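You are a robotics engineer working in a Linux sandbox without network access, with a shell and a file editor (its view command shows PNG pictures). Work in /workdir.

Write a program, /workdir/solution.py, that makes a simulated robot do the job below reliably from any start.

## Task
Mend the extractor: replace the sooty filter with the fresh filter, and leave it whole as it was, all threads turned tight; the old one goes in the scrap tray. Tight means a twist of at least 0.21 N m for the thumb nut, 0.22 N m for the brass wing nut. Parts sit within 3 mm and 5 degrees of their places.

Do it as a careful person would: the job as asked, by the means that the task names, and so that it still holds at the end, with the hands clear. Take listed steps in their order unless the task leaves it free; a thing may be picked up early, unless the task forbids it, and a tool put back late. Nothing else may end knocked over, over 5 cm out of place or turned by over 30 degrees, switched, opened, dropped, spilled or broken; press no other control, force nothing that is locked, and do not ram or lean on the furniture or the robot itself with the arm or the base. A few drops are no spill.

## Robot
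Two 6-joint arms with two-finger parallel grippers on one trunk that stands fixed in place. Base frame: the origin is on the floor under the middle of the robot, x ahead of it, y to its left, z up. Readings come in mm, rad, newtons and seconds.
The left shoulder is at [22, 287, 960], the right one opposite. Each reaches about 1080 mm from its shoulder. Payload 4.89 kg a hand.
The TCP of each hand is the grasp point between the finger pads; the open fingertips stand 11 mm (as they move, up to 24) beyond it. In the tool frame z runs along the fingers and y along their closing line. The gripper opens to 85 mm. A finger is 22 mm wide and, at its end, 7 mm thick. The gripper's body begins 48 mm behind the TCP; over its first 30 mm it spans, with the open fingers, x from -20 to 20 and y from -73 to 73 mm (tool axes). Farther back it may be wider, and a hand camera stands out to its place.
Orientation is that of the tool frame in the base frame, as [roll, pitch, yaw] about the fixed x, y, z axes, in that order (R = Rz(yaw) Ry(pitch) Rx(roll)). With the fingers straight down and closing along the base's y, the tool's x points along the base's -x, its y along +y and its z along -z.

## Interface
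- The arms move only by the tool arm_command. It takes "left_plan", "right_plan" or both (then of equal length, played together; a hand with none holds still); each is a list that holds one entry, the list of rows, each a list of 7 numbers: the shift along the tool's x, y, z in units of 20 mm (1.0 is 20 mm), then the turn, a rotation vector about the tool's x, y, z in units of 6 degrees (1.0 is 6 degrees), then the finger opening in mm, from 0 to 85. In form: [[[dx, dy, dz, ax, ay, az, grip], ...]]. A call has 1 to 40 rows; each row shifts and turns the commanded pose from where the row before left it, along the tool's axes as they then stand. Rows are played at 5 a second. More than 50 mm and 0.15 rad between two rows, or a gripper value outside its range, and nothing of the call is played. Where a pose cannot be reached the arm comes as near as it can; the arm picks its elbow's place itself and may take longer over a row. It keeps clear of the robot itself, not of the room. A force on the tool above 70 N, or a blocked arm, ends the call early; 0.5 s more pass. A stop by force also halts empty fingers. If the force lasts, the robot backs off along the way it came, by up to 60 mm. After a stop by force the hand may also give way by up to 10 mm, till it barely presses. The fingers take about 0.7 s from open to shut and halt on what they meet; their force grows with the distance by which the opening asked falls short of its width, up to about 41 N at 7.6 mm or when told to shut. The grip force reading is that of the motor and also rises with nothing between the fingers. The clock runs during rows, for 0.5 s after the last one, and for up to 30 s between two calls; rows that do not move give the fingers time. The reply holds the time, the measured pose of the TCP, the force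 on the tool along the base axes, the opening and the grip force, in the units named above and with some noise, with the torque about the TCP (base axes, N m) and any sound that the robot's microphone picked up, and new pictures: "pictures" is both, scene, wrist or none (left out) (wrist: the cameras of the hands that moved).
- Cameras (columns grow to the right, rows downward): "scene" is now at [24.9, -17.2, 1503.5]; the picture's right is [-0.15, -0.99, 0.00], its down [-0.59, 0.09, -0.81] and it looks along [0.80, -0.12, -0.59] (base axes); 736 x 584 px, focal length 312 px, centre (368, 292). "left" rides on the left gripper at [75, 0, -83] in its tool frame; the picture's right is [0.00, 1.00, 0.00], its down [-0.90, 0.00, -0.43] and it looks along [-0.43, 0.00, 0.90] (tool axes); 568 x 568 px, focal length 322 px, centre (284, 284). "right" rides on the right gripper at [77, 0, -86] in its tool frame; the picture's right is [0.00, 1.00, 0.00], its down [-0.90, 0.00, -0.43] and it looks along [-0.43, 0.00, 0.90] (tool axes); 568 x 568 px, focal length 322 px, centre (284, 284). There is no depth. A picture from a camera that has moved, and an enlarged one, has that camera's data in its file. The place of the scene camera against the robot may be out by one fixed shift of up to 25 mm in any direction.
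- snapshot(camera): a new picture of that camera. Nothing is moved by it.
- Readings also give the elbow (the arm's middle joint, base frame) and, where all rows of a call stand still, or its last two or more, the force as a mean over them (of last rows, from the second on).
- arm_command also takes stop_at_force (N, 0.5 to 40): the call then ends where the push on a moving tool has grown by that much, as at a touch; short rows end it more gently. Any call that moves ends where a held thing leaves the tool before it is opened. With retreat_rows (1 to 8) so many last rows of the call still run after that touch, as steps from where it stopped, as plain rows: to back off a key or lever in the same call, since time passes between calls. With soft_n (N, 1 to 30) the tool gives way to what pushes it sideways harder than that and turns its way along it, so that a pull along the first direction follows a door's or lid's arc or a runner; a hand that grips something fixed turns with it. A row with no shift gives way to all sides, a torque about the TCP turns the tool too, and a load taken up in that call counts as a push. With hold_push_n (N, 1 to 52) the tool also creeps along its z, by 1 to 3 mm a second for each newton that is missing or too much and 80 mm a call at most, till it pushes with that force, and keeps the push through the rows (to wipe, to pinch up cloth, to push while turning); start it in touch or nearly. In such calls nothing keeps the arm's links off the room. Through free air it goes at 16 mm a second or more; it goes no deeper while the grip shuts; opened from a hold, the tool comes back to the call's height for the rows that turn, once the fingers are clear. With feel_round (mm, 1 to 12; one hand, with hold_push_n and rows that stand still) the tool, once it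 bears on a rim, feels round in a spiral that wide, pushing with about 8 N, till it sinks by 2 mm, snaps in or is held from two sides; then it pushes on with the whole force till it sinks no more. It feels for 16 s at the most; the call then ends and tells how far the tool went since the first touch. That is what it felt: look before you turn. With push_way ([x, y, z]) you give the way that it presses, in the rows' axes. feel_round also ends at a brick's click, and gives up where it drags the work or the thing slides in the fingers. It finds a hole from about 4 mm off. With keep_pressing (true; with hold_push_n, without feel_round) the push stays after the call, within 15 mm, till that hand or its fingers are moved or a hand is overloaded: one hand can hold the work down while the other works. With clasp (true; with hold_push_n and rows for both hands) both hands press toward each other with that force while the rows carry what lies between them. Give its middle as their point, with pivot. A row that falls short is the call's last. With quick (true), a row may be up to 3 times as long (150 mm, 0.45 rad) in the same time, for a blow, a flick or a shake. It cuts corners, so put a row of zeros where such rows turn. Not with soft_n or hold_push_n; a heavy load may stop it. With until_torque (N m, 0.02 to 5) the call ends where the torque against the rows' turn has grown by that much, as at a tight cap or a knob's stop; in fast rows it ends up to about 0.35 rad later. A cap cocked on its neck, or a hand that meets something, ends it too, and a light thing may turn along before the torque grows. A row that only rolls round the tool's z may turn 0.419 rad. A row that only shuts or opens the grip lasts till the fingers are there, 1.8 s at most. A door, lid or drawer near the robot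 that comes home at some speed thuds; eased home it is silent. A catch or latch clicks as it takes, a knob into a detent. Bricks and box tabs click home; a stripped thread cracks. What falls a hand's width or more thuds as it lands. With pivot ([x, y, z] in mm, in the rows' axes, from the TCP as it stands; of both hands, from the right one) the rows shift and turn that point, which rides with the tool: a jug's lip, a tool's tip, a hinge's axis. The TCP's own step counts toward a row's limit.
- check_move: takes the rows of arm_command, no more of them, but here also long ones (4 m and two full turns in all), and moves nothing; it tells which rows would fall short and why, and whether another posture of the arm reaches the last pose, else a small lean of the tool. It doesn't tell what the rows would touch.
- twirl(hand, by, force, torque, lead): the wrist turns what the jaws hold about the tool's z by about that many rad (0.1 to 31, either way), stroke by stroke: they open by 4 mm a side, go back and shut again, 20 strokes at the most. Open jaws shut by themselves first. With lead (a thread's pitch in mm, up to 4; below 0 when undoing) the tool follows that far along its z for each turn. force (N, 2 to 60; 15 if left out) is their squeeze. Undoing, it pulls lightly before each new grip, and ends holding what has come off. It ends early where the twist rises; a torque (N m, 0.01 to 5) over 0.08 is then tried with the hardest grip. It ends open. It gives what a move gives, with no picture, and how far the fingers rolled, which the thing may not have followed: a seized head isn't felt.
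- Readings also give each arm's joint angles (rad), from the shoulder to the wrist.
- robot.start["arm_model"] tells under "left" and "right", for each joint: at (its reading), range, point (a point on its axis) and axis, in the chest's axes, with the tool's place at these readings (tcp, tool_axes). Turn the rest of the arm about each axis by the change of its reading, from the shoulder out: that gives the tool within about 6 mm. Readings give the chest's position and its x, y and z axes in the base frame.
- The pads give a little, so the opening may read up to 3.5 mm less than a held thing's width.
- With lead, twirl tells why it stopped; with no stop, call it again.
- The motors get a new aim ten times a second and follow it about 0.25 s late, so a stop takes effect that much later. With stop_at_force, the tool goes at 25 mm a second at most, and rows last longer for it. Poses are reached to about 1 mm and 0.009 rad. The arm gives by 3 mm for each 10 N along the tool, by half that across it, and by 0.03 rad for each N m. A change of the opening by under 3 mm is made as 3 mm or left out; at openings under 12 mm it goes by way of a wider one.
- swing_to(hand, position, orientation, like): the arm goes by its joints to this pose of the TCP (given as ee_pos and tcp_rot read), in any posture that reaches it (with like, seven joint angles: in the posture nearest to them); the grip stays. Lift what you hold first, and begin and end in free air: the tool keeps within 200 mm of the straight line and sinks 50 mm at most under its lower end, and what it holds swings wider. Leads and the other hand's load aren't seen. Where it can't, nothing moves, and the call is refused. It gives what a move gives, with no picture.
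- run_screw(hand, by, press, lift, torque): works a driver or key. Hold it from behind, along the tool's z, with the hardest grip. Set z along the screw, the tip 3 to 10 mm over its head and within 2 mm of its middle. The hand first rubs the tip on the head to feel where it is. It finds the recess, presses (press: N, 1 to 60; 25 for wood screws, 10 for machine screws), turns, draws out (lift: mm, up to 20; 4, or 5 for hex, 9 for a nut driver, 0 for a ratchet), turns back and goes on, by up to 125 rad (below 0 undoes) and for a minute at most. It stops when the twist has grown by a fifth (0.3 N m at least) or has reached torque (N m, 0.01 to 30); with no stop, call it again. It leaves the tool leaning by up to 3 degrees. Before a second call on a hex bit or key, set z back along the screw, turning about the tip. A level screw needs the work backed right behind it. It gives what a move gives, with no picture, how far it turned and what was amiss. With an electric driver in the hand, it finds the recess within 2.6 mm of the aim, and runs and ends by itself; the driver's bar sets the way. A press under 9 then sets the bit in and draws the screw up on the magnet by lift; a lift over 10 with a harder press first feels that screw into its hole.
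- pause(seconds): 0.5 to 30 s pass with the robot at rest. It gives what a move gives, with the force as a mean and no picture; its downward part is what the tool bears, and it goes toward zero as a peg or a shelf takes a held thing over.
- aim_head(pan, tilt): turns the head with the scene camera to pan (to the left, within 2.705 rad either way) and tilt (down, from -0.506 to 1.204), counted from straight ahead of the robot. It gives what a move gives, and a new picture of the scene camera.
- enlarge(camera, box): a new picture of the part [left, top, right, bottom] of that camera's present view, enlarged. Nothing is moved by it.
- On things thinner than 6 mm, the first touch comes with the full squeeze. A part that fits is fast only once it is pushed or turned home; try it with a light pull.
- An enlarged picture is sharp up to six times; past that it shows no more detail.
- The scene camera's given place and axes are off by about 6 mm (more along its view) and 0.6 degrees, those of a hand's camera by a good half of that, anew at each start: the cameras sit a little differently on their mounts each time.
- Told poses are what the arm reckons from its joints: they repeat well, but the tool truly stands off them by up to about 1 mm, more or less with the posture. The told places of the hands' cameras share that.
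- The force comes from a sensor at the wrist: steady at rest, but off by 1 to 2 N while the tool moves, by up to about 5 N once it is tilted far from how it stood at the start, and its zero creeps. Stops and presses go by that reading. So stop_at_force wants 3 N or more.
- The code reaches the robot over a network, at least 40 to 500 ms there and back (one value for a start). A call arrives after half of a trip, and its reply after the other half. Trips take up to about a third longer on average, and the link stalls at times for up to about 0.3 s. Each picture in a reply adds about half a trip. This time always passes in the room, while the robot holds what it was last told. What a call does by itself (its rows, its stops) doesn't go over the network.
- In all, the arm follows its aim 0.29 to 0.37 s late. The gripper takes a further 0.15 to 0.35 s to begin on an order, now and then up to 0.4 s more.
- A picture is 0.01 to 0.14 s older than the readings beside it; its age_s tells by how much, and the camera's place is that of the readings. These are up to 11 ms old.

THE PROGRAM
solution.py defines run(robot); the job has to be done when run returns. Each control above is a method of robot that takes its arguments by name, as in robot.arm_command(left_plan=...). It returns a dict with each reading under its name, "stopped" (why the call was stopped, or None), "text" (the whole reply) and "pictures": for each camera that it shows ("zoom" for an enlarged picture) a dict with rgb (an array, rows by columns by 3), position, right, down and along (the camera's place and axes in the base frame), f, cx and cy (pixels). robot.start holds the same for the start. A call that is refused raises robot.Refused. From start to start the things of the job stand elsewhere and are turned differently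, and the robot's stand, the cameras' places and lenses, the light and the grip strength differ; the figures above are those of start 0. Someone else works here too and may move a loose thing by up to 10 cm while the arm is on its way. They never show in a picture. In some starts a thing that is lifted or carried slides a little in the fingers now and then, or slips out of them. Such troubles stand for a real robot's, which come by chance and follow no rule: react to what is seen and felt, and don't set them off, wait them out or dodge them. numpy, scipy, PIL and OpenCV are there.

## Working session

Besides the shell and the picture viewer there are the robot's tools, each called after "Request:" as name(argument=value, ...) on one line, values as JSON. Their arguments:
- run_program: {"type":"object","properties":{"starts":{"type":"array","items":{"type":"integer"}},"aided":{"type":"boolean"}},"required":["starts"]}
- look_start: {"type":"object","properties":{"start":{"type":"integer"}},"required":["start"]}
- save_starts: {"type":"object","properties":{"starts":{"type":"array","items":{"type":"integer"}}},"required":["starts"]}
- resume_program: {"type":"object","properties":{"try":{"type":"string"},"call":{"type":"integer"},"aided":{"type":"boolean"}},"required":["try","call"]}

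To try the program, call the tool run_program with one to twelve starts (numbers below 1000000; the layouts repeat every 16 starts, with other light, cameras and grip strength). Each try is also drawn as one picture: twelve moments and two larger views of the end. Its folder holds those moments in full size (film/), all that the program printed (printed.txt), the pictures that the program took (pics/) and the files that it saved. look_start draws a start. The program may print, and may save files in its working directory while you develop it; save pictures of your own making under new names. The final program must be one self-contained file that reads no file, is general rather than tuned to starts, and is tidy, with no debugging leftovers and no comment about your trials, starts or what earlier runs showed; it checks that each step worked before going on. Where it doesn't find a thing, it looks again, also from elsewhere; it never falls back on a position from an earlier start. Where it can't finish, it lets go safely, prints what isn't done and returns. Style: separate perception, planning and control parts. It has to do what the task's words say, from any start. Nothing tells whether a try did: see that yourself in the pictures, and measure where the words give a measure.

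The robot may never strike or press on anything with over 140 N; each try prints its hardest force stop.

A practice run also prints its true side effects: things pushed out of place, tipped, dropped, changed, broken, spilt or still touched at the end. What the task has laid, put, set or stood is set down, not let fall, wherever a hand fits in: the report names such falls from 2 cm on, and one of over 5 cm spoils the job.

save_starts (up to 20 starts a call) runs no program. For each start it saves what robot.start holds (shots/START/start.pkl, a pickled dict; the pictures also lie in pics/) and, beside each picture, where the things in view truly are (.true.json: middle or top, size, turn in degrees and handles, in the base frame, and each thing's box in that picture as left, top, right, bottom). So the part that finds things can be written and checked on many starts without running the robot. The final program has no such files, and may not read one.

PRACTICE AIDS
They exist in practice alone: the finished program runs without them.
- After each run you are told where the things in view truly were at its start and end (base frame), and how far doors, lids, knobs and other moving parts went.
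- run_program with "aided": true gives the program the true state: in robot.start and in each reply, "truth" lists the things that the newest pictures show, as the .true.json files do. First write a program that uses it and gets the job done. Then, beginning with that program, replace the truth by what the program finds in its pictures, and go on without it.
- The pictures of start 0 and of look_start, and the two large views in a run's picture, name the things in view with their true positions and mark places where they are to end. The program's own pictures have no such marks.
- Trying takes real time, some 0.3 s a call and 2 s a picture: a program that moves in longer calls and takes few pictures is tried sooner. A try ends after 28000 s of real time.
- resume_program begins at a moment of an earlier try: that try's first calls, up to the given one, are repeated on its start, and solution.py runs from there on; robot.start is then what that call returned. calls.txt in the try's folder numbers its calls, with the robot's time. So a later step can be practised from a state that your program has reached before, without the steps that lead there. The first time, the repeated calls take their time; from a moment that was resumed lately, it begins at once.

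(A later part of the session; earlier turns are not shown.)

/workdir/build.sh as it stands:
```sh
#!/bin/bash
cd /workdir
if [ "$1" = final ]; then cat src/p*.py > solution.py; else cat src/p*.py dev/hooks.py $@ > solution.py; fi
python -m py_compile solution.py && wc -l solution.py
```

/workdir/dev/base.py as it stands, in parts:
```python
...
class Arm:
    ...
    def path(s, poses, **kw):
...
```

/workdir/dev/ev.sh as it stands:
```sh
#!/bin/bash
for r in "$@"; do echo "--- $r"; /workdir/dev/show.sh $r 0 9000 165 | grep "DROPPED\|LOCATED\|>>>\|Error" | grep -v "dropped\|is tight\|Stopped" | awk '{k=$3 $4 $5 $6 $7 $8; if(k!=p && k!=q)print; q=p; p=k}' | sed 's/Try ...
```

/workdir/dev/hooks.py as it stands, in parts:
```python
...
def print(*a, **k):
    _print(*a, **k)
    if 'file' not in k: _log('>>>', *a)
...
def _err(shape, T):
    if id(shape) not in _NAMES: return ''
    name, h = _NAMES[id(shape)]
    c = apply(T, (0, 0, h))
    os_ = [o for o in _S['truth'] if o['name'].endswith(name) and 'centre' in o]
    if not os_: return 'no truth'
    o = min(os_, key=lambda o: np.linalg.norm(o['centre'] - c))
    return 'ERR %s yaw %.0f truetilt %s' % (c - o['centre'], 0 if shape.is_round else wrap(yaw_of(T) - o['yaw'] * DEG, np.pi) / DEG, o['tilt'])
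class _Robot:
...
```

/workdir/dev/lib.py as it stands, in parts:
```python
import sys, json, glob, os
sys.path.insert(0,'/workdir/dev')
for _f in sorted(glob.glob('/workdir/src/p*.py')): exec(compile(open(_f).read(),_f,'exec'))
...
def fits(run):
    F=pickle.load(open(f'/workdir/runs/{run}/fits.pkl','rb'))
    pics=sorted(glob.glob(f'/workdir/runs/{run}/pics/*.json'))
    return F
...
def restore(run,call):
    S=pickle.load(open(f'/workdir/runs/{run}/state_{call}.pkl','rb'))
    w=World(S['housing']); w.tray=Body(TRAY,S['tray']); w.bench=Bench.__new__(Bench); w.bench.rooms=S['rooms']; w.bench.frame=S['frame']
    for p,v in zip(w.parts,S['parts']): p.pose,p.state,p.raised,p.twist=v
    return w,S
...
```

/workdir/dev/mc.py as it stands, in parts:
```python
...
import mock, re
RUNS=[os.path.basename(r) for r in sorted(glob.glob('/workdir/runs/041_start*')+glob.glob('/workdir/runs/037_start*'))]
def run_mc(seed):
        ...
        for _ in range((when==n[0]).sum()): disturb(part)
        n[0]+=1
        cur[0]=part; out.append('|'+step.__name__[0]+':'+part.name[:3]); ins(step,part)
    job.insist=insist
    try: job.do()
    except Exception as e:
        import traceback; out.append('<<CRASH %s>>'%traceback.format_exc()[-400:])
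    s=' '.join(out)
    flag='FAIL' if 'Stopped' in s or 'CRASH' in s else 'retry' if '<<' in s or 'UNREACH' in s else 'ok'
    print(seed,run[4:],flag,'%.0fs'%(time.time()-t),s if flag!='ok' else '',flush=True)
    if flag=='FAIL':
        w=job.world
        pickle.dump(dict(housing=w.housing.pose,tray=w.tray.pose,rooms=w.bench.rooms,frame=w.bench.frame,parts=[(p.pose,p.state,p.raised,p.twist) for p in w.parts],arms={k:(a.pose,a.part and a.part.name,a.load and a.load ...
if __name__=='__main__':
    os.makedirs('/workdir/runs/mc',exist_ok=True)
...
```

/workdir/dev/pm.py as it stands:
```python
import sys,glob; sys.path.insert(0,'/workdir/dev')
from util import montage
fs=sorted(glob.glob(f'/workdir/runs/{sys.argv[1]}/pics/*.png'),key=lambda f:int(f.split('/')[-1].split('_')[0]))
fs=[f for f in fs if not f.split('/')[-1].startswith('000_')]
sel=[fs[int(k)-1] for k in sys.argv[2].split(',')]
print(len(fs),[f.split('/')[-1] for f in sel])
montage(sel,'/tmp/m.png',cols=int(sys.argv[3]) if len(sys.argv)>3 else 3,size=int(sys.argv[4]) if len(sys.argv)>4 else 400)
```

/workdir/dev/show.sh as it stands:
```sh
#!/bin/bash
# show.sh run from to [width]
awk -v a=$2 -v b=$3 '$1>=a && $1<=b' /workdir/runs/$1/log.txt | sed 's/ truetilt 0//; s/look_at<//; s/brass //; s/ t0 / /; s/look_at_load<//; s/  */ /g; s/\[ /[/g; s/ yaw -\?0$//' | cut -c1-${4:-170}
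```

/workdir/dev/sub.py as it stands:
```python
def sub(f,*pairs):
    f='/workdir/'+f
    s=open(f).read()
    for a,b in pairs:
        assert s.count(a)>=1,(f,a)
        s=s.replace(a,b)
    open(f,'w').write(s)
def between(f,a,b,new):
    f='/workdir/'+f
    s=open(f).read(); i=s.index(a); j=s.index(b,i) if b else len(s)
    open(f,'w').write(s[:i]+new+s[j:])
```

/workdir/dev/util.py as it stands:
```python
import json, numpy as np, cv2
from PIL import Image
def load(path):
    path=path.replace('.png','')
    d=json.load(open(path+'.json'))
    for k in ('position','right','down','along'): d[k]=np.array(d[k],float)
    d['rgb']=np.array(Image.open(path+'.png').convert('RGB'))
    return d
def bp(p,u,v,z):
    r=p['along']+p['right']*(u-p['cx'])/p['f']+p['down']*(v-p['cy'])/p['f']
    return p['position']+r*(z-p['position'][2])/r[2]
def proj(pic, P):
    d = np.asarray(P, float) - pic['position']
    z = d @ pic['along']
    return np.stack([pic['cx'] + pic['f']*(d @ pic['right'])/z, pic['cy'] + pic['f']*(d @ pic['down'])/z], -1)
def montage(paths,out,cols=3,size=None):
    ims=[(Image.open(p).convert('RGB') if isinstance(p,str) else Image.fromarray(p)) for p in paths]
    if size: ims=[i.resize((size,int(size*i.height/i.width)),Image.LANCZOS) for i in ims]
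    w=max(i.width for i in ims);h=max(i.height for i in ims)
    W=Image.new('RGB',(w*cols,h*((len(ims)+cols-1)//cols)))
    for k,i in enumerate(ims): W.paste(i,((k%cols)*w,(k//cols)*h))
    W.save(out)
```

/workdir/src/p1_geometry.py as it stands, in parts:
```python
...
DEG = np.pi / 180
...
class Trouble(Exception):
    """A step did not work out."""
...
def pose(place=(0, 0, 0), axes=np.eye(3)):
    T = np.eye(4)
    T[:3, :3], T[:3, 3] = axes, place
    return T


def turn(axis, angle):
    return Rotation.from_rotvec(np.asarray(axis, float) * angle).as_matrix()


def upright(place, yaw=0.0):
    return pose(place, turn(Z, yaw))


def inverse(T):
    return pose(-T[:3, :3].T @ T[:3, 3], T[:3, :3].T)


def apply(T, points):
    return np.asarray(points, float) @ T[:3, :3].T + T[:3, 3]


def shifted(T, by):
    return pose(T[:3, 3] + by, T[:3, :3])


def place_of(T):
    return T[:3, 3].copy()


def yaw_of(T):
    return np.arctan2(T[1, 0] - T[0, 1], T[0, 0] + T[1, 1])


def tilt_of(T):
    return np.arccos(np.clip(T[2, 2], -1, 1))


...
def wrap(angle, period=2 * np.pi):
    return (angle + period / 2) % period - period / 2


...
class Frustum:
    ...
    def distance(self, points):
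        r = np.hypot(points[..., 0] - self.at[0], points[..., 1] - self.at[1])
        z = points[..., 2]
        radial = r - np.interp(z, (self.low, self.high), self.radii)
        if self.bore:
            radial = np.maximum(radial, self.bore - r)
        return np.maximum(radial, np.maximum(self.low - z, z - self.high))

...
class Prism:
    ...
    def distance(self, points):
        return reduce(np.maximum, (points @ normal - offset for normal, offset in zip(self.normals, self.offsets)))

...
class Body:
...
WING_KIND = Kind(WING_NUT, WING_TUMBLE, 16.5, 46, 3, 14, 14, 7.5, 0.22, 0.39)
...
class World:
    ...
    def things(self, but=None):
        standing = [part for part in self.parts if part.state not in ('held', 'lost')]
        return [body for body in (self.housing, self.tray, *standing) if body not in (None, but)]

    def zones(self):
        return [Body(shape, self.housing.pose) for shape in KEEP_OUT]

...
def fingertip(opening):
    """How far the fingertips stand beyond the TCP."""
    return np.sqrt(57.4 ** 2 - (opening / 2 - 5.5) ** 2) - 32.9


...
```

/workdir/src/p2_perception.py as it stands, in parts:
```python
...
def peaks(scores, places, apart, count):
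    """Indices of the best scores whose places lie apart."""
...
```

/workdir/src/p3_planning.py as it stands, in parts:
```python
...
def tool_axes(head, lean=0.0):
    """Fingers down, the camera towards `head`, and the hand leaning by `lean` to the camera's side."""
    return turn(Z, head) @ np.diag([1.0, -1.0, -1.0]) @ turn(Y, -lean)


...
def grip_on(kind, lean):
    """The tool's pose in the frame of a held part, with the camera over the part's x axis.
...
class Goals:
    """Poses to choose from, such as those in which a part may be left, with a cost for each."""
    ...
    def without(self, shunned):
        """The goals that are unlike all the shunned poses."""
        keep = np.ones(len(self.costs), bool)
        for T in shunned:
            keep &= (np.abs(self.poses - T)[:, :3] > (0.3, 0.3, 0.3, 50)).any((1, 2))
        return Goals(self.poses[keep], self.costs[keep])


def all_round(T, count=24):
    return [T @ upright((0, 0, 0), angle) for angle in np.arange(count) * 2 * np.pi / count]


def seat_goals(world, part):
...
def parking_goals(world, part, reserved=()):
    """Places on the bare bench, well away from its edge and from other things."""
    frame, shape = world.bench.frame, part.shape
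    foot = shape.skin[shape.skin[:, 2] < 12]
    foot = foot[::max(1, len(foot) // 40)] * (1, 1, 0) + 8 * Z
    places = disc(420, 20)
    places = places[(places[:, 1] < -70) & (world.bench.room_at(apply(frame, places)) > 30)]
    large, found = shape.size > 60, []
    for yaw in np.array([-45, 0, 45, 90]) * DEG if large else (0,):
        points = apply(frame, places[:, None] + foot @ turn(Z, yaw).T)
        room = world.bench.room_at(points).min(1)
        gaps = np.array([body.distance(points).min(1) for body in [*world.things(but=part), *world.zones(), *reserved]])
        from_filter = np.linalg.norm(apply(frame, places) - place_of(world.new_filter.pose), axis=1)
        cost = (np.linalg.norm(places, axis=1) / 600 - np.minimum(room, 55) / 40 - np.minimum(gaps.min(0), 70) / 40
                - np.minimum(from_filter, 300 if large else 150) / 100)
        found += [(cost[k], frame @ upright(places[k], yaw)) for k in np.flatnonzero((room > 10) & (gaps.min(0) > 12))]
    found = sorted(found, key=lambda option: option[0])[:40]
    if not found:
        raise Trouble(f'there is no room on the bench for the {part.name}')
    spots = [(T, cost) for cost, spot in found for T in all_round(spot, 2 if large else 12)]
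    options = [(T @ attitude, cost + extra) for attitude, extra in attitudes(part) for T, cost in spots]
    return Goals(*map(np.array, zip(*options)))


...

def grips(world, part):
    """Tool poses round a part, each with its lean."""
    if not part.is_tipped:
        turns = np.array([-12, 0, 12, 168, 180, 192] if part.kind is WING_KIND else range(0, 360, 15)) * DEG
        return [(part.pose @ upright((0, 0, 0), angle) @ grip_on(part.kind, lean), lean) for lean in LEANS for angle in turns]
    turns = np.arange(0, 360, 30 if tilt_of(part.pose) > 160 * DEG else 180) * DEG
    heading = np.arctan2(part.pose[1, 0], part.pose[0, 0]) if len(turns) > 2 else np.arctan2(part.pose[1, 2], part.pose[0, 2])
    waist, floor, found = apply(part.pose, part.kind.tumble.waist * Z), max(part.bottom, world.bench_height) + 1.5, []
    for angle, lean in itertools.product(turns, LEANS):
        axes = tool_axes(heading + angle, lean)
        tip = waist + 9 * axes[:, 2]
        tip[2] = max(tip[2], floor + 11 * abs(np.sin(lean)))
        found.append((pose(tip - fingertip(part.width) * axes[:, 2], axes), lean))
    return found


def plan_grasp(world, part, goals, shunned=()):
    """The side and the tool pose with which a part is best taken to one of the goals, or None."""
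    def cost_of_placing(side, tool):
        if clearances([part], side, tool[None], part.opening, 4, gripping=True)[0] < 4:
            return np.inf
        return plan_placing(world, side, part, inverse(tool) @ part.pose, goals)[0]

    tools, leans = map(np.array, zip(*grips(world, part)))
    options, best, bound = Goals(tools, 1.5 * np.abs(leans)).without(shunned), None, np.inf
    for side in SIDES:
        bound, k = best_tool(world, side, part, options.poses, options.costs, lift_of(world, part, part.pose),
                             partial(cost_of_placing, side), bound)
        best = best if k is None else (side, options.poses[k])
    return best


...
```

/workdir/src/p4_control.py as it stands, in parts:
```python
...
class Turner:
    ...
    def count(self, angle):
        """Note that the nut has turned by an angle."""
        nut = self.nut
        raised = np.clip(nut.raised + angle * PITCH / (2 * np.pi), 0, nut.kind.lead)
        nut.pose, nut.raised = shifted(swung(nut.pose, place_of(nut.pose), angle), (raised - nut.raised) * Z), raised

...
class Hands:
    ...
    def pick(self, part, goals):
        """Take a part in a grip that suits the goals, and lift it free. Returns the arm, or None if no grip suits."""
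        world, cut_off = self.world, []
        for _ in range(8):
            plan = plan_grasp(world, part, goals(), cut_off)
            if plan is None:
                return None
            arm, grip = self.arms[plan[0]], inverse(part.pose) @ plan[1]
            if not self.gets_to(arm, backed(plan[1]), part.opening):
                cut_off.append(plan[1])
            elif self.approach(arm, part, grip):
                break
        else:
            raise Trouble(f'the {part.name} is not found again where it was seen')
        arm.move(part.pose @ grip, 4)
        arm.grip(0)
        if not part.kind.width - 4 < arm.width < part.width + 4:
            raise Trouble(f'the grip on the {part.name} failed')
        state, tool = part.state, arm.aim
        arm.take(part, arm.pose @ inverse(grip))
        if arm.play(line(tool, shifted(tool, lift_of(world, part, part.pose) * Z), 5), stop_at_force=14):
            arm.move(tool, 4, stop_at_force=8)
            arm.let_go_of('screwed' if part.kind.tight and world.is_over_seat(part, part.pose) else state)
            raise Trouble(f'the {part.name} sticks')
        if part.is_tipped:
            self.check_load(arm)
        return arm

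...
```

```bash
cd /workdir; grep -n "LOCATED" -B8 -A3 runs/041_start197/log.txt | cut -c1-170; grep "release brass" runs/041_start197/log.txt | head -2| cut -c1-170; echo; grep -n "hunt<find filter lid" -B3 runs/037_start19/log.txt | cut -c1-170;  grep "release filter lid" runs/037_start19/log.txt | head -1| cut -c1-170; echo; grep -n "no clear way" -B5 -A4 runs/041_start207/log.txt | head -12 | cut -c1-170; for r in runs/0[23]*; do sed -n '/=== /,$p' $r/log.txt 2>/dev/null | grep -H --label=$r "hunt<find" | head -1 | cut -c1-150; done | head -30
```

```text
229-1411.7 #573   stroke h0.4 a28 w36.0  F [-1.   1.1  0.8] tw 0.01 piv [639.2  21.2] st 0 p130 sup 0.85 y-82 z980.6 no truth
230-1437.3 #595     nips 0:2 4:4 8:2 12:4 16:7 20:7 24:9 28:6 32:8 36:4 40:10 44:11 48:10 52:17 56:18 60:31 64:32 68:42 72:46 -> 0.40
231-1437.3 #595   stroke h0.3 a72 w16.0  F [-1.8  0.8  1.3] tw 0.46 piv [639.2  21.2] st 0 p131 sup 0.82 y70 z980.1 no truth
232-1442.7 #598 >>> The left wing nut is tight: it bore 0.40 N m.
233-1442.7 #598 === tighten right wing nut real 1801
234-1455.0 #599 travel left [ 350.  450. 1260.] h180 l-0 off 2.6
235-1462.0 #600 travel right [427.7 -20.5 977. ] h213 l15 off 1.2
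236-1462.0 #601    look_at<confirm brass wing nut p132 sup 0.17 [435.2  -8.9 899.1] y-180 t0 no truth
237:1462.0 #603 LOCATED right wing nut loose p134 [420.7  83.1 899.6] y48 t0 ab [-282. -111.   11.] none 0.79 0.34 0.37 0.41 0.39
238-1481.3 #604 travel right [408.2  61.  975.7] h240 l22 off 0.8
239-1481.3 #605    look_at<confirm brass wing nut p135 sup 0.80 [420.   82.6 900. ] y48 t0 no truth
240-1486.2 #608    look_at<approach brass wing nut p136 sup 0.83 [419.7  82.6 900.3] y48 t0 no truth
 296.0 #130    look_at<release brass wing nut p41 sup 0.78 [443.8 -10.1 899.3] y-135 t0 no truth
 525.1 #222    look_at<release brass wing nut p64 sup 0.83 [ 585.6 -236.7  899.4] y-15 t0 no truth

169-1138.4 #414 === fit lid real 643
170-1145.2 #415 travel right [ 823.3 -292.7  979.5] h180 l15 off 1.0
171-1145.2 #416    look_at<confirm filter lid p107 sup 0.10 [ 842.3 -282.8  898.5] y-75 t0 ERR [-52.7 -12.8  -1.5] yaw 0 truetilt 0
172:1145.2 #418    hunt<find filter lid p109 sup 0.67 [ 898.3 -269.6  898.6] y-75 t0 ERR [ 3.3  0.4 -1.4] yaw 0 truetilt 0
1036.1 #370    look_at<release filter lid p92 sup 0.65 [ 842.3 -292.6  898.8] y-75 t0 ERR [ 2.3  0.4 -1.2] yaw 0 truetilt 0

119- 758.2 #306    load filter lid p76 sup 0.69 [ 798.  -179.6  945.4] y-75 t1 no truth
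120- 758.2 #306    load filter lid p76 sup 0.69 [ 798.  -179.6  945.4] y-75 t1 no truth
121- 765.4 #309 lower -> -0.2 lat [0.2 0.1] w 26.8
122- 769.2 #312    look_at<release filter lid p77 sup 0.72 [ 796.5 -180.3  900.8] y-75 t0 no truth
123- 769.2 #312 === scrap sooty filter real 1016
124: 769.2 #312 >>> Trying again: the right hand has no clear way.
125- 779.9 #315 travel right [ 350. -450. 1260.] h180 l-0 off 2.5
126- 784.9 #316 travel left [ 689.4   35.1 1107.3] h165 l8 off 0.7
127- 784.9 #317    look_at<confirm filter p78 sup 0.80 [698.4  33.4 975.7] y-45 t0 no truth
128- 789.6 #320    look_at<approach filter p79 sup 0.79 [698.6  33.1 975.6] y-45 t0 no truth
--
148- 847.4 #349    look_at<put_on extractor housing p89 sup 0.89 [697.9  33.5 899.6] y-45 t0 no truth
runs/030_start7: 962.0 #454    hunt<find thumb nut p121 sup 0.56 [713.8 260.5 903.2] y-168 t0 no truth
runs/034_start1: 838.3 #366    hunt<find filter lid p95 sup 0.71 [ 812.1 -141.5  900.4] y-75 t0 ERR [3.1 1.5 0.4] yaw 0 truetilt 0
runs/034_start10:1439.1 #567    hunt<find brass wing nut p133 sup 0.54 [450.6  51.1 898.9] y-115 t0 ERR [ 1.6  1.1 -0.6] yaw 30 truetilt 0
runs/034_start11:1224.1 #514    hunt<find extractor housing p121 sup 0.76 [778.7  31.6 894.1] y-46 t0 no truth
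runs/034_start7: 890.2 #422    hunt<find filter lid p109 sup 0.65 [ 786.9 -115.9  898.3] y-75 t0 ERR [ 0.9  0.1 -1.7] yaw 0 truetilt 0
runs/035_start1: 835.9 #358    hunt<find filter lid p93 sup 0.69 [ 745.8 -209.9  900. ] y-75 t0 ERR [1.8 0.1 0. ] yaw 0 truetilt 0
runs/035_start11:1302.0 #565    hunt<find extractor housing p132 sup 0.77 [766.9  32.3 899.1] y-47 t0 no truth
runs/035_start19:1043.1 #427    hunt<find filter lid p114 sup 0.65 [ 902.4 -241.4  898.1] y-75 t0 ERR [ 3.4  0.6 -1.9] yaw 0 truetilt 0
runs/035_start30:1314.9 #541    hunt<find extractor housing p130 sup 0.76 [738.3  64.5 895.3] y-45 t0 no truth
runs/035_start7: 866.3 #401    hunt<find filter lid p103 sup 0.64 [803.1 -78.1 898. ] y-75 t0 ERR [ 1.1  0.9 -2. ] yaw 0 truetilt 0
runs/037_start19:1145.2 #418    hunt<find filter lid p109 sup 0.67 [ 898.3 -269.6  898.6] y-75 t0 ERR [ 3.3  0.4 -1.4] yaw 0 truetilt 0
```

```bash
cd /workdir; cat > /tmp/e.py <<'EOF'
import sys; sys.path.insert(0,'/workdir/dev')
from sub import sub
sub('src/p3_planning.py',
 ("""        found += [(cost[k], frame @ upright(places[k], yaw)) for k in np.flatnonzero((room > 10) & (gaps.min(0) > 12))]
    found = sorted(found, key=lambda option: option[0])[:40]
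    if not found:
        raise Trouble(f'there is no room on the bench for the {part.name}')
    spots = [(T, cost) for cost, spot in found for T in all_round(spot, 2 if large else 12)]
""","""        worth = np.where((room > 10) & (gaps.min(0) > 12), -cost, -np.inf)
        found += [(cost[k], frame @ upright(places[k], yaw)) for k in peaks(worth, places, 25, 25 if large else 70)]
    if not found:
        raise Trouble(f'there is no room on the bench for the {part.name}')
    found.sort(key=lambda option: option[0])
    spots = [(T, cost) for cost, spot in found for T in all_round(spot, 2 if large else 12)]
"""))
EOF
python /tmp/e.py; cd dev; cat > mcg.py <<'EOF'
"""can a part that someone has moved still be taken?"""
import sys; sys.path.insert(0,'/workdir/dev')
from lib import *
import re,time
RUNS=[os.path.basename(r) for r in sorted(glob.glob('/workdir/runs/041_start*')+glob.glob('/workdir/runs/037_start*'))]
CASES=[]
for run in RUNS:
    for m in re.finditer(r'#(\d+) === (fit|tighten) (.*) real',open(f'/workdir/runs/{run}/log.txt').read()):
        CASES.append((run,int(m[1]),m[3]))
def case(seed,margin=8):
    rng=np.random.default_rng(seed)
    while True:
        run,call,name=CASES[rng.integers(len(CASES))]
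        w,S=restore(run,call); part=next(p for p in w.parts if p.name==name)
        if part.state=='loose': break
    for _ in range(500):
        T=shifted(part.pose,rng.uniform(40,100)*turn(Z,rng.uniform(0,7))[:,0])
        pts=apply(T,part.shape.skin); ab=apply(inverse(w.housing.pose),pts)
        if ab[:,1].min()>-258 and ab[:,0].min()>-310 and ab[:,0].max()<370 and ab[:,1].max()<100 and all(o.distance(pts).min()>margin for o in [*w.things(but=part),*w.zones()]):
            part.pose=T; break
    return run,w,part
if __name__=='__main__':
  for seed in eval(sys.argv[1]):
    run,w,part=case(seed); t=time.time()
    res='direct' if plan_grasp(w,part,seat_goals(w,part)) else 'regrip' if plan_grasp(w,part,parking_goals(w,part,[Body(part.shape,part.pose)])) else 'NONE'
    pts=apply(part.pose,part.shape.skin)
    near=sorted((o.distance(pts).min(),getattr(o,'name','housing' if o is w.housing else 'tray' if o is w.tray else 'zone')) for o in [*w.things(but=part),*w.zones()])[:2]
    print(seed,res,run[4:],part.name.replace(' ','_'),apply(inverse(w.housing.pose),place_of(part.pose))[:2].round(),'yaw %.0f'%(wrap(yaw_of(part.pose)-yaw_of(w.housing.pose),np.pi)/DEG),' '.join('%s %.0f'%(n,d) for d,n in near),'%.1fs'%(time.time()-t),flush=True)
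EOF
(OMP_NUM_THREADS=1 timeout 400 python mcg.py "range(0,600,2)" > /tmp/mc0.txt 2>&1 &) ; OMP_NUM_THREADS=1 timeout 400 python mcg.py "range(1,600,2)" > /tmp/mc1.txt 2>&1; sleep 5; cat /tmp/mc0.txt /tmp/mc1.txt | awk '{print $2,$4}' | sort | uniq -c; cat /tmp/mc0.txt /tmp/mc1.txt | grep NONE | sort -k4,4 | cut -c1-120
```

```text
      7 NONE left_wing_nut
     75 direct cowl
     82 direct fresh_filter
     73 direct left_wing_nut
     83 direct lid
     68 direct right_wing_nut
     79 direct thumb_nut
118 NONE start192 left_wing_nut [-148.  -80.] yaw 61 tray 13 housing 31 1.4s
170 NONE start201 left_wing_nut [-153.  -93.] yaw 31 tray 16 housing 30 2.0s
176 NONE start19 left_wing_nut [ 48. -93.] yaw 31 housing 18 cowl 56 1.8s
256 NONE start194 left_wing_nut [-60. -95.] yaw 31 housing 20 cowl 56 2.2s
273 NONE start11 left_wing_nut [119. -94.] yaw 30 housing 22 cowl 74 1.2s
288 NONE start19 left_wing_nut [ 60. -86.] yaw 31 housing 10 cowl 56 1.9s
88 NONE start195 left_wing_nut [-21. -96.] yaw 30 housing 21 cowl 56 1.3s
```

```bash
cd /workdir; cat > /tmp/e.py <<'EOF'
import sys; sys.path.insert(0,'/workdir/dev')
from sub import sub, between
between('src/p3_planning.py','def grips(world, part):','def plan_grasp(','''def standing_grips(part):
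    """Tool poses round a part that stands, with costs. A wing nut is taken by its tips only where nothing else fits."""
    turns = [(angle, 0) for angle in range(0, 360, 15)]
    if part.kind is WING_KIND:
        turns = [(angle + half, cost) for angle, cost in ((-12, 0), (0, 0), (12, 0), (90, 3)) for half in (0, 180)]
    return [(part.pose @ upright((0, 0, 0), angle * DEG) @ grip_on(part.kind, lean), cost + 1.5 * abs(lean))
            for lean in LEANS for angle, cost in turns]


def lying_grips(part, bench_height):
    """Tool poses round a part that has tipped over, with costs."""
    is_upside_down = tilt_of(part.pose) > 160 * DEG
    ahead = part.pose[:2, 0 if is_upside_down else 2]
    heads = np.arctan2(ahead[1], ahead[0]) + np.arange(0, 360, 30 if is_upside_down else 180) * DEG
    waist, floor, found = apply(part.pose, part.kind.tumble.waist * Z), max(part.bottom, bench_height) + 1.5, []
    for head, lean in itertools.product(heads, LEANS):
        axes = tool_axes(head, lean)
        tip = waist + 9 * axes[:, 2]
        tip[2] = max(tip[2], floor + 11 * abs(np.sin(lean)))
        found.append((pose(tip - fingertip(part.width) * axes[:, 2], axes), 1.5 * abs(lean)))
    return found


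''')
sub('src/p3_planning.py',
 ("""    tools, leans = map(np.array, zip(*grips(world, part)))
    options, best, bound = Goals(tools, 1.5 * np.abs(leans)).without(shunned), None, np.inf
""","""    grips = lying_grips(part, world.bench_height) if part.is_tipped else standing_grips(part)
    options, best, bound = Goals(*map(np.array, zip(*grips))).without(shunned), None, np.inf
"""))
sub('src/p4_control.py',("< arm.width < part.width + 4:","< arm.width < part.kind.tumble.width + 4:"))
EOF
python /tmp/e.py; grep -n "def between" -A8 dev/sub.py; grep -n "def plan_grasp" src/p3_planning.py; cd dev; OMP_NUM_THREADS=1 python mcg.py "[118,170,176,256,273,288,88]"
```

```text
8:def between(f,a,b,new):
9-    f='/workdir/'+f
10-    s=open(f).read(); i=s.index(a); j=s.index(b,i) if b else len(s)
11-    open(f,'w').write(s[:i]+new+s[j:])
286:def plan_grasp(world, part, goals, shunned=()):
118 NONE start192 left_wing_nut [-148.  -80.] yaw 61 tray 13 housing 31 2.9s
170 direct start201 left_wing_nut [-153.  -93.] yaw 31 tray 16 housing 30 2.6s
176 direct start19 left_wing_nut [ 48. -93.] yaw 31 housing 18 cowl 56 1.9s
256 direct start194 left_wing_nut [-60. -95.] yaw 31 housing 20 cowl 56 2.5s
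273 direct start11 left_wing_nut [119. -94.] yaw 30 housing 22 cowl 74 2.4s
288 NONE start19 left_wing_nut [ 60. -86.] yaw 31 housing 10 cowl 56 2.3s
88 direct start195 left_wing_nut [-21. -96.] yaw 30 housing 21 cowl 56 1.8s
```

```bash
cd /workdir/dev; python - <<'EOF'
import sys; sys.path.insert(0,'/workdir/dev')
from sub import sub
sub('dev/mc.py',("RUNS=[","def _loc(s,part,arm): part.state='loose'\nHands.locate=_loc\nRUNS=["),
 ("'FAIL' if 'Stopped' in s or 'CRASH' in s","'FAIL' if 'CRASH' in s or job.world.wing_nuts[0].state!='screwed' or 'T(' not in s.split('|')[-1] or s.count('|')<12"))
EOF
(OMP_NUM_THREADS=1 timeout 570 python mc.py "[14,30]+list(range(100,400,2))" > /tmp/mc0.txt 2>&1 &) ; OMP_NUM_THREADS=1 timeout 570 python mc.py "[18,54]+list(range(101,400,2))" > /tmp/mc1.txt 2>&1; cat /tmp/mc0.txt /tmp/mc1.txt | awk '{print $3}' | sort | uniq -c;  cat /tmp/mc0.txt /tmp/mc1.txt | grep -v " ok " | cut -c1-700
```

```text
     41 ok
      1 retry
114 start19 retry 30s |p:rig U(r W58 l-63) r h125 l-63 [  54 -200] {MOVE fresh f [ 103. -173.]} |p:lef <<Trying again: the right hand has no clear way.>> U(l W112 l15) l h155 l15 [  16 -139] |p:cow l h150 l30 [-185 -175] |p:thu U(l W180 l8) l h155 l8 [ -46 -198] |p:lid r h180 l15 [ 255 -184] |s:soo l h166 l22 [-214    2] |f:fre l h166 l15  |f:lid r h211 l15  {MOVE thumb n [ -54. -158.]} |t:thu l h166 l8  T(l W180 l8 a5 hold25) |f:cow l h151 l30  |t:lef l h164 l15  T(l W112 l15 a106 hold33) |t:rig r h104 l-30  T(r W58 l-63 a86 hold-1)
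```

```bash
cd /workdir; cat > /tmp/c.py <<'EOF'

_CHANCE=dict(wing=0.08,cowl=0.35,thumb=0.15,lid=0.35,filter=0.1)
_sg=standing_grips
def standing_grips(part):
    g=_sg(part)
    if part.kind is WING_KIND and part.name.startswith('left'): g=[(T,c-4.5 if c>=3 else c) for T,c in g]
    return g
EOF
./build.sh /tmp/c.py dev/inject.py
```

```text
1968 solution.py
```

Request:
run_program(starts=[15,16,18,22,23,26], aided=true)

```text
start 15: the program ran to its end; ended at 1190 s after 376 calls; force stops 0; side effects: fume cowl on the floor; picture: runs/042_start15/film.png
truly, at the start (base frame, mm): fresh filter middle [597.0, -96.0, 942.0], turned -165.0 degrees; intake cowl middle [698.0, 33.0, 1062.0], turned -45.0 degrees; brass wing nut middle [639.0, 92.0, 990.0], turned -45.0 degrees; brass wing nut middle [757.0, -26.0, 990.0], turned -45.0 degrees; fume scrap top [546.0, 185.0, 904.0], turned -45.0 degrees; scrap tray middle [546.0, 185.0, 915.0], turned -45.0 degrees; leaflet middle [785.0, 326.0, 1020.0], turned -45.0 degrees; extractor housing middle [698.0, 33.0, 995.0], turned -45.0 degrees
truly, at the end (base frame, mm): fresh filter middle [597.0, -96.0, 942.0], turned -165.0 degrees; filter lid middle [698.0, 34.0, 1069.0], turned -45.0 degrees; intake cowl middle [192.0, -482.0, 46.0], turned -42.0 degrees; thumb nut middle [698.0, 33.0, 1086.0], turned -45.0 degrees; brass wing nut middle [415.0, 90.0, 910.0], turned -14.0 degrees; brass wing nut middle [485.0, 19.0, 910.0], turned -135.0 degrees; sooty filter middle [698.0, 34.0, 1018.0], turned -45.0 degrees; fume scrap top [546.0, 185.0, 904.0], turned -45.0 degrees
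truly, parts that move: left workbench drawer slides from 0 (shut) to 415 (open) mm: 0 at the start, 0 to 0 on the way, 0 at the end
Stopped: the cowl is nowhere to be seen. Not done: park the cowl, park the thumb nut, park the lid, scrap the sooty filter, fit the fresh filter, fit the lid, tighten the thumb nut, fit the cowl, tighten the left wing nut, tighten the right wing nut.
END real 1373 pics 147

start 16: the program ran to its end; ended at 1849 s after 771 calls; force stops 0; side effects: none; picture: runs/042_start16/film.png
truly, at the start (base frame, mm): fresh filter middle [609.0, -179.0, 942.0], turned 86.0 degrees; intake cowl middle [698.0, -38.0, 1062.0], turned -45.0 degrees; brass wing nut middle [639.0, 21.0, 990.0], turned -45.0 degrees; brass wing nut middle [757.0, -96.0, 990.0], turned -45.0 degrees; fume scrap top [546.0, 114.0, 904.0], turned -45.0 degrees; scrap tray middle [546.0, 114.0, 915.0], turned -45.0 degrees; leaflet middle [764.0, 240.0, 1020.0], turned -47.0 degrees; extractor housing middle [698.0, -38.0, 995.0], turned -45.0 degrees
truly, at the end (base frame, mm): fresh filter middle [697.0, -39.0, 1018.0], turned 86.0 degrees; intake cowl middle [697.0, -38.0, 1062.0], turned -45.0 degrees; brass wing nut middle [639.0, 21.0, 990.0], turned 30.0 degrees; brass wing nut middle [756.0, -97.0, 990.0], turned -31.0 degrees; sooty filter middle [546.0, 116.0, 946.0], turned -30.0 degrees; fume scrap top [546.0, 114.0, 904.0], turned -45.0 degrees
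truly, parts that move: left workbench drawer slides from 0 (shut) to 415 (open) mm: 0 at the start, 0 to 0 on the way, 0 at the end
END real 1605 pics 175

start 18: the program ran to its end; ended at 1704 s after 728 calls; force stops 0; side effects: none; picture: runs/042_start18/film.png
truly, at the start (base frame, mm): fresh filter middle [526.0, -155.0, 942.0], turned 43.0 degrees; intake cowl middle [627.0, 33.0, 1062.0], turned -45.0 degrees; brass wing nut middle [569.0, 92.0, 990.0], turned -45.0 degrees; brass wing nut middle [686.0, -25.0, 990.0], turned -45.0 degrees; fume scrap top [475.0, 185.0, 904.0], turned -45.0 degrees; extractor housing middle [627.0, 33.0, 995.0], turned -45.0 degrees; scrap tray middle [475.0, 185.0, 915.0], turned -45.0 degrees
truly, at the end (base frame, mm): fresh filter middle [626.0, 33.0, 1018.0], turned 57.0 degrees; intake cowl middle [626.0, 32.0, 1062.0], turned -45.0 degrees; brass wing nut middle [568.0, 92.0, 990.0], turned -143.0 degrees; brass wing nut middle [685.0, -26.0, 990.0], turned -151.0 degrees; sooty filter middle [476.0, 186.0, 946.0], turned -30.0 degrees; fume scrap top [475.0, 185.0, 904.0], turned -45.0 degrees
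truly, parts that move: left workbench drawer slides from 0 (shut) to 415 (open) mm: 0 at the start, 0 to 0 on the way, 0 at the end
END real 1530 pics 168

start 22: the program ran to its end; ended at 1857 s after 385 calls; force stops 0; side effects: fume cowl on the floor; picture: runs/042_start22/film.png
truly, at the start (base frame, mm): fresh filter middle [641.0, -198.0, 942.0], turned -143.0 degrees; intake cowl middle [698.0, -38.0, 1062.0], turned -45.0 degrees; brass wing nut middle [639.0, 21.0, 990.0], turned -45.0 degrees; brass wing nut middle [757.0, -96.0, 990.0], turned -45.0 degrees; fume scrap top [546.0, 114.0, 904.0], turned -45.0 degrees; scrap tray middle [546.0, 114.0, 915.0], turned -45.0 degrees
truly, at the end (base frame, mm): fresh filter middle [641.0, -198.0, 942.0], turned -143.0 degrees; filter lid middle [697.0, -38.0, 1069.0], turned -47.0 degrees; intake cowl middle [584.0, -617.0, 47.0], turned -148.0 degrees; thumb nut middle [698.0, -38.0, 1086.0], turned -45.0 degrees; brass wing nut middle [563.0, -99.0, 910.0], turned -8.0 degrees; brass wing nut middle [713.0, -333.0, 910.0], turned -165.0 degrees; sooty filter middle [699.0, -38.0, 1018.0], turned -45.0 degrees; fume scrap top [546.0, 114.0, 904.0], turned -45.0 degrees
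truly, parts that move: left workbench drawer slides from 0 (shut) to 415 (open) mm: 0 at the start, 0 to 0 on the way, 0 at the end
Stopped: the cowl is nowhere to be seen. Not done: park the cowl, park the thumb nut, park the lid, scrap the sooty filter, fit the fresh filter, fit the lid, tighten the thumb nut, fit the cowl, tighten the left wing nut, tighten the right wing nut.
END real 2253 pics 174

start 23: the program ran to its end; ended at 2301 s after 921 calls; force stops 0; side effects: none; picture: runs/042_start23/film.png
truly, at the start (base frame, mm): fresh filter middle [742.0, -46.0, 942.0], turned -119.0 degrees; intake cowl middle [769.0, 104.0, 1062.0], turned -45.0 degrees; brass wing nut middle [710.0, 162.0, 990.0], turned -45.0 degrees; brass wing nut middle [827.0, 45.0, 990.0], turned -45.0 degrees; fume scrap top [617.0, 256.0, 904.0], turned -45.0 degrees; scrap tray middle [617.0, 256.0, 915.0], turned -45.0 degrees
truly, at the end (base frame, mm): intake cowl middle [768.0, 102.0, 1062.0], turned -46.0 degrees; brass wing nut middle [711.0, 161.0, 990.0], turned 23.0 degrees; brass wing nut middle [827.0, 43.0, 990.0], turned 101.0 degrees; sooty filter middle [615.0, 255.0, 946.0], turned -30.0 degrees; fume scrap top [617.0, 256.0, 904.0], turned -45.0 degrees
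truly, parts that move: left workbench drawer slides from 0 (shut) to 415 (open) mm: 0 at the start, 0 to 0 on the way, 0 at the end
END real 2140 pics 215

start 26: the program ran to its end; ended at 1771 s after 763 calls; force stops 0; side effects: none; picture: runs/042_start26/film.png
truly, at the start (base frame, mm): fresh filter middle [574.0, -89.0, 942.0], turned 145.0 degrees; intake cowl middle [663.0, -2.0, 1062.0], turned -45.0 degrees; brass wing nut middle [604.0, 56.0, 990.0], turned -45.0 degrees; brass wing nut middle [721.0, -61.0, 990.0], turned -45.0 degrees; fume scrap top [511.0, 150.0, 904.0], turned -45.0 degrees; scrap tray middle [511.0, 150.0, 915.0], turned -45.0 degrees; leaflet middle [737.0, 283.0, 1020.0], turned -45.0 degrees; extractor housing middle [663.0, -2.0, 995.0], turned -45.0 degrees
truly, at the end (base frame, mm): fresh filter middle [662.0, -2.0, 1018.0], turned 151.0 degrees; intake cowl middle [662.0, -2.0, 1062.0], turned -45.0 degrees; brass wing nut middle [603.0, 56.0, 990.0], turned 27.0 degrees; brass wing nut middle [720.0, -61.0, 990.0], turned -35.0 degrees; sooty filter middle [511.0, 149.0, 946.0], turned -30.0 degrees; fume scrap top [511.0, 150.0, 904.0], turned -45.0 degrees
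truly, parts that move: left workbench drawer slides from 0 (shut) to 415 (open) mm: 0 at the start, 0 to 0 on the way, 0 at the end
END real 1609 pics 178
```

```bash
cd /workdir; N=12 dev/ev.sh 042_start15 042_start22 042_start16 042_start18 042_start23 042_start26; for s in 16 18 23 26; do sed -n '/=== tighten thumb/,$p' runs/042_start$s/log.txt | grep "lower\|FEEL\|is tight" | cut -c14-70 | tr '\n' ';'; echo; done
```

```text
--- 042_start15
 538.7 #239 DROPPED cowl [710.8 -55.8 1121.4] y-45 ab [72. -55. 221.]
 618.4 #259 >>> the cowl is nowhere to be seen.
--- 042_start22
 523.4 #217 >>> the left wing nut slipped out of the fingers.
 527.6 #221 LOCATED left wing nut loose p64 [563.1 -99.5 899.5] y-7 ab [-52. -140. 10.] true [-0.1 0.5 0. ] tilt 0 0.65 0.31 0.27 0.27 0.32
 568.4 #232 DROPPED cowl [667.9 -36. 1121.3] y-45 ab [-22. -21. 222.]
 759.2 #260 LOCATED cowl fallen p86 [831. 73.1 959.4] y-109 t97 ab [-69. 178. 50.] true [-191.7 -755.2 -902.4] tilt 96 0.29 0.42 0.38 0.41 0.28 0.37 0.36 0.35 0.33 0
 759.2 #260 >>> no hand could take the cowl.
 898.3 #280 >>> the cowl is nowhere to be seen.
--- 042_start16
 880.2 #351 >>> the lid slipped out of the fingers.
 884.3 #355 LOCATED lid loose p89 [782.5 -229.5 900. ] y0 ab [196. -74. 7.] true [0.5 -0.5 -0. ] tilt 0 0.82 0.37
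 904.0 #365 DROPPED lid [783.4 -229.5 1002.1] y0 ab [197. -73. 101.]
 907.9 #369 LOCATED lid loose p93 [782.2 -227.2 900.3] y0 ab [194. -73. 7.] true [0.8 0.2 -0.3] tilt 0 0.82 0.38
1240.7 #513 DROPPED left wing nut [550.8 -88.8 996. ] y15 t1 ab [-67. -139. 95.]
1244.1 #517 LOCATED left wing nut fallen p115 [550. -86.4 913.5] y14 t125 ab [-62. -142. 7.] true [0.8 -0.3 -0.5] tilt 123 0.29 0.39 0.48 0.38 0.83
1297.4 #535 LOCATED left wing nut loose p121 [441.6 -28.6 899.7] y14 ab [-187. -174. 9.] true [-0.6 -0.4 -0.2] tilt 0 0.79 0.32 0.37 0.35 0.45
1297.4 #535 >>> no hand could take the left wing nut.
1843.3 #770 >>> The filter is replaced and the extractor is closed.
--- 042_start18
1031.7 #453 DROPPED cowl [343.7 34.5 1093. ] y-46 ab [-200. -200. 192.]
1035.4 #457 LOCATED cowl loose p99 [362.2 31.5 901. ] y-47 ab [-184. -189. 86.] true [-0.2 0.5 -1. ] tilt 0 0.77 0.30 0.34 0.30
1378.4 #598 DROPPED right wing nut [696.7 -262.6 996.9] y-165 ab [259. -158. 96.]
1382.1 #602 LOCATED right wing nut fallen p136 [715. -338.6 908.1] y123 t92 ab [331. -190. 7.] true [0.7 -0.7 0.2] tilt 90 0.31 0.42 0.48 0.70 0.37
1434.3 #620 LOCATED right wing nut loose p142 [480.7 -52.6 899.7] y-47 ab [-43. -164. 9.] true [-0.7 -0.4 -0.2] tilt 0 0.80 0.55 0.38 0.45 0.38
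1434.3 #620 >>> no hand could take the right wing nut.
1698.4 #727 >>> The filter is replaced and the extractor is closed.
--- 042_start23
 962.1 #367 DROPPED lid [609.2 20.8 1144.1] y-45 ab [-54. -173. 245.]
 965.9 #371 LOCATED lid loose p94 [610.5 24.1 899.4] y0 ab [-55. -170. 8.] true [2.5 0.9 0.6] tilt 0 0.68 0.57
1067.3 #420 DROPPED lid [613.5 24.6 1000.6] y0 t1 ab [-52. -165. 101.]
1071.1 #424 LOCATED lid loose p110 [611.5 23.8 899. ] y-0 ab [-53. -167. 8.] true [1.5 1.2 1. ] tilt 0 0.78 0.41
1117.0 #447 LOCATED thumb nut fallen p118 [691.4 -10.3 917.6] y-139 t175 ab [27. -133. 9.] none 0.50 0.58 0.75
1170.6 #452 LOCATED thumb nut loose p121 [646.3 71.3 898.9] y-0 ab [-62. -109. 9.] true [-1.5 -0.3 1.1] tilt 0 0.71 0.48 0.53
1209.0 #468 >>> no hand could take the thumb nut.
1459.2 #572 DROPPED cowl [569.7 104.9 1120.1] y-45 ab [-140. -140. 221.]
1463.2 #576 LOCATED cowl loose p137 [569.2 103.8 899.9] y-39 ab [-139. -141. 87.] true [2.8 0.2 0.1] tilt 0 0.75 0.37 0.35 0.35
2293.7 #920 >>> The filter is replaced and the extractor is closed.
--- 042_start26
 831.0 #344 >>> the fresh filter slipped out of the fingers.
 835.3 #348 LOCATED fresh filter loose p93 [577.7 -84.6 900.2] y-0 ab [-2. -116. 43.] true [-0.7 -2.4 -0.7] tilt 0 0.81 0.32
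 947.7 #399 DROPPED thumb nut [748.7 -198.2 997.9] y-135 ab [199. -76. 98.]
 951.0 #403 LOCATED thumb nut fallen p108 [869. -83.2 915. ] y-60 t90 ab [212. 88. 15.] none 0.37 0.85 0.34
 951.0 #403 >>> no hand could take the thumb nut.
 961.7 #407 LOCATED thumb nut loose p110 [750.3 -209.7 898.4] y0 ab [208. -83. 7.] true [-1.5 -1.3 1.6] tilt 0 0.78 0.38 0.60
1765.4 #762 >>> The filter is replaced and the extractor is closed.
ower -> 7.9 lat [0.4 0.3] w 29.4;>> The thumb nut is tight: it bore 0.37 N m.;ower -> 0.5 lat [0.3 0.4] w 50.8;ower -> -1.3 lat [0.1 0.3] w 36.0;ower -> 13.1 lat [-0.2  0.2] w 36.0;EEL moved [ 1.9 -0.5 -6.5] w 36.0;>> The left wing nut is tight: it bore 0.42 N m.;ower -> 13.6 lat [-0.4  0.5] w 16.4;EEL moved [ 0.9 -3.  -6.5] w 16.1;>> The right wing nut is tight: it bore 0.41 N m.;
ower -> 7.4 lat [ 1.2 -0.4] w 29.9;>> The thumb nut is tight: it bore 0.43 N m.;ower -> 0.4 lat [-0.2  0.1] w 52.0;ower -> 12.6 lat [0.3 0.8] w 36.1;EEL moved [ 0.9 -1.  -6.3] w 36.1;>> The left wing nut is tight: it bore 0.45 N m.;ower -> -0.9 lat [-0.7  0.4] w 24.8;ower -> 13.2 lat [-0.6 -0.5] w 16.3;EEL moved [ 1.   0.7 -6.6] w 16.1;>> The right wing nut is tight: it bore 0.48 N m.;
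ower -> 1.2 lat [0.4 0.9] w 30.0;ower -> 13.5 lat [-0.2 -0.6] w 29.3;EEL moved [ 3.3  0.1 -6.6] w 29.3;>> The thumb nut is tight: it bore 0.41 N m.;ower -> 1.5 lat [ 0.4 -0.6] w 51.1;ower -> 8.2 lat [ 0.6 -0.5] w 35.9;EEL moved [ 0.4  0.  -0.1] w 35.9;>> The left wing nut is tight: it bore 0.40 N m.;ower -> 14.1 lat [0.8 0. ] w 15.6;EEL moved [ 0.7  0.3 -6.2] w 15.6;>> The right wing nut is tight: it bore 0.42 N m.;
ower -> 14.2 lat [ 0.1 -0.9] w 29.1;EEL moved [ 0.4 -0.5 -5.9] w 29.1;>> The thumb nut is tight: it bore 0.38 N m.;ower -> 2.6 lat [ 0.  -0.5] w 51.6;ower -> 8.0 lat [1.2 0.4] w 36.0;EEL moved [-0.5  0.3  0. ] w 36.0;>> The left wing nut is tight: it bore 0.45 N m.;ower -> 14.7 lat [-0.1 -0.4] w 15.9;EEL moved [ 1.6 -0.5 -6.3] w 15.9;>> The right wing nut is tight: it bore 0.43 N m.;
```

```bash
cd /workdir; grep "release thumb" runs/042_start23/log.txt | head -1 | cut -c1-170; dev/show.sh 042_start23 1100 1260 170 | cut -c1-190; python dev/pm.py 042_start23 116,117,118,119,120,121 3 400
```

```text
 942.2 #357    look_at<release thumb nut p90 sup 0.79 [628.8  48.4 900.4] y-135 t0 ERR [-0.2 -0.6  0.4] yaw 0 truetilt 0
1101.7 #439 lower -> 29.5 lat [-0.6 0.5] w 27.6
1107.8 #440 !! stopped stopped in row 2 (left hand): it sank and bears again, or is held from two sides; the commanded pose is now the measured one
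1107.8 #440 FEEL moved [3.1 -1.3 -30.1] w 27.6
1111.8 #443 release filter lid p115 sup 0.74 [769. 102.3 1059.9] y-46 ERR [-0. 0.3 -1.1]
1111.8 #443 === tighten thumb nut real 933
1117.0 #444 travel left [618.7 48.5 979.2] h180 l8 off 0.6
1117.0 #445 confirm thumb nut p116 sup 0.13 [635.9 41.2 900.5] y-135 ERR [-9.1 -29.8 0.5]
1117.0 #447 LOCATED thumb nut fallen p118 [691.4 -10.3 917.6] y-139 t175 ab [27. -133. 9.] none 0.50 0.58 0.75
1163.2 #448 travel left [350. 450. 1260.] h180 l-0 off 1.4
1170.6 #449 travel right [658.6 -9.3 970.2] h180 l30 off 1.2
1170.6 #450 confirm thumb nut p119 sup 0.16 [694.1 -2.4 917.7] y-132 t175 no truth
1170.6 #452 LOCATED thumb nut loose p121 [646.3 71.3 898.9] y-0 ab [-62. -109. 9.] true [-1.5 -0.3 1.1] tilt 0 0.71 0.48 0.53
1183.6 #453 travel right [646.3 71.3 977. ] h210 l-0 off 0.7
1183.6 #454 confirm thumb nut p122 sup 0.81 [644.4 69.6 900.9] y-0 ERR [-0.6 -1.4 0.9]
1188.1 #457 approach thumb nut p123 sup 0.78 [644.3 69.5 900.7] y-0 ERR [-0.7 -1.5 0.7]
1198.4 #461 travel right [741.1 -149.9 971.1] h195 l-0 off 0.4
1198.4 #462 load thumb nut p124 sup 0.75 [742.7 -149.2 941.9] y-15 t1 ERR [0.6 -0.3 -0.1]
1198.4 #462 load thumb nut p124 sup 0.79 [742. -149.4 942.4] y-15 t2 ERR [0.3 -0.4 0.3]
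1205.2 #465 lower -> 1.2 lat [0.4 0.9] w 30.0
1209.0 #468 release thumb nut p125 sup 0.80 [741. -149.3 901. ] y-15 ERR [-0. -1.3 1. ]
1209.0 #468 >>> Trying again: no hand could take the thumb nut straight to its place.
1217.9 #471 travel right [350. -450. 1260.] h180 l-0 off 1.1
1225.8 #472 travel left [724.6 -139.7 979.4] h150 l15 off 0.5
1225.8 #473 confirm thumb nut p126 sup 0.80 [740.9 -147.9 899.4] y-15 ERR [-0.1 0.1 -0.6]
1230.5 #476 approach thumb nut p127 sup 0.82 [740.4 -147.3 900.5] y-15 ERR [-0.6 0.7 0.5]
1241.8 #480 travel left [761.5 104.6 1134.1] h164 l15 off 0.9
1241.8 #481 load thumb nut p128 sup 0.78 [770.7 102.4 1101.8] y-1 t1 ERR [1.5 0.5 -1.2]
1241.8 #481 load thumb nut p128 sup 0.78 [770.7 102.4 1101.8] y-1 t1 ERR [1.5 0.5 -1.2]
1244.3 #482 travel left [759.3 105.1 1136.2] h164 l14 off 0.8
1244.3 #483 load thumb nut p129 sup 0.76 [768.1 103.6 1103.9] y-0 ERR [2.1 -0.4 -1.1] yaw 0 truetilt 1
1244.3 #483 load thumb nut p129 sup 0.79 [766. 104.1 1105.5] y-0 t3 ERR [0.5 -0. 0.4] yaw 0 truetilt 1
1246.6 #485 put_on extractor housing p130 sup 0.83 [767.5 102.9 899.3] y-46 ERR [-1.5 -0.1 -0.2] yaw -1
1252.1 #488 lower -> 13.5 lat [-0.2 -0.6] w 29.3
1258.2 #489 !! stopped stopped in row 2 (left hand): it sank and bears again, or is held from two sides; the commanded pose is now the measured one
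1258.2 #489 FEEL moved [3.3 0.1 -6.6] w 29.3
215 ['499_zoom.png', '500_zoom.png', '501_zoom.png', '505_zoom.png', '506_zoom.png', '507_zoom.png']
```

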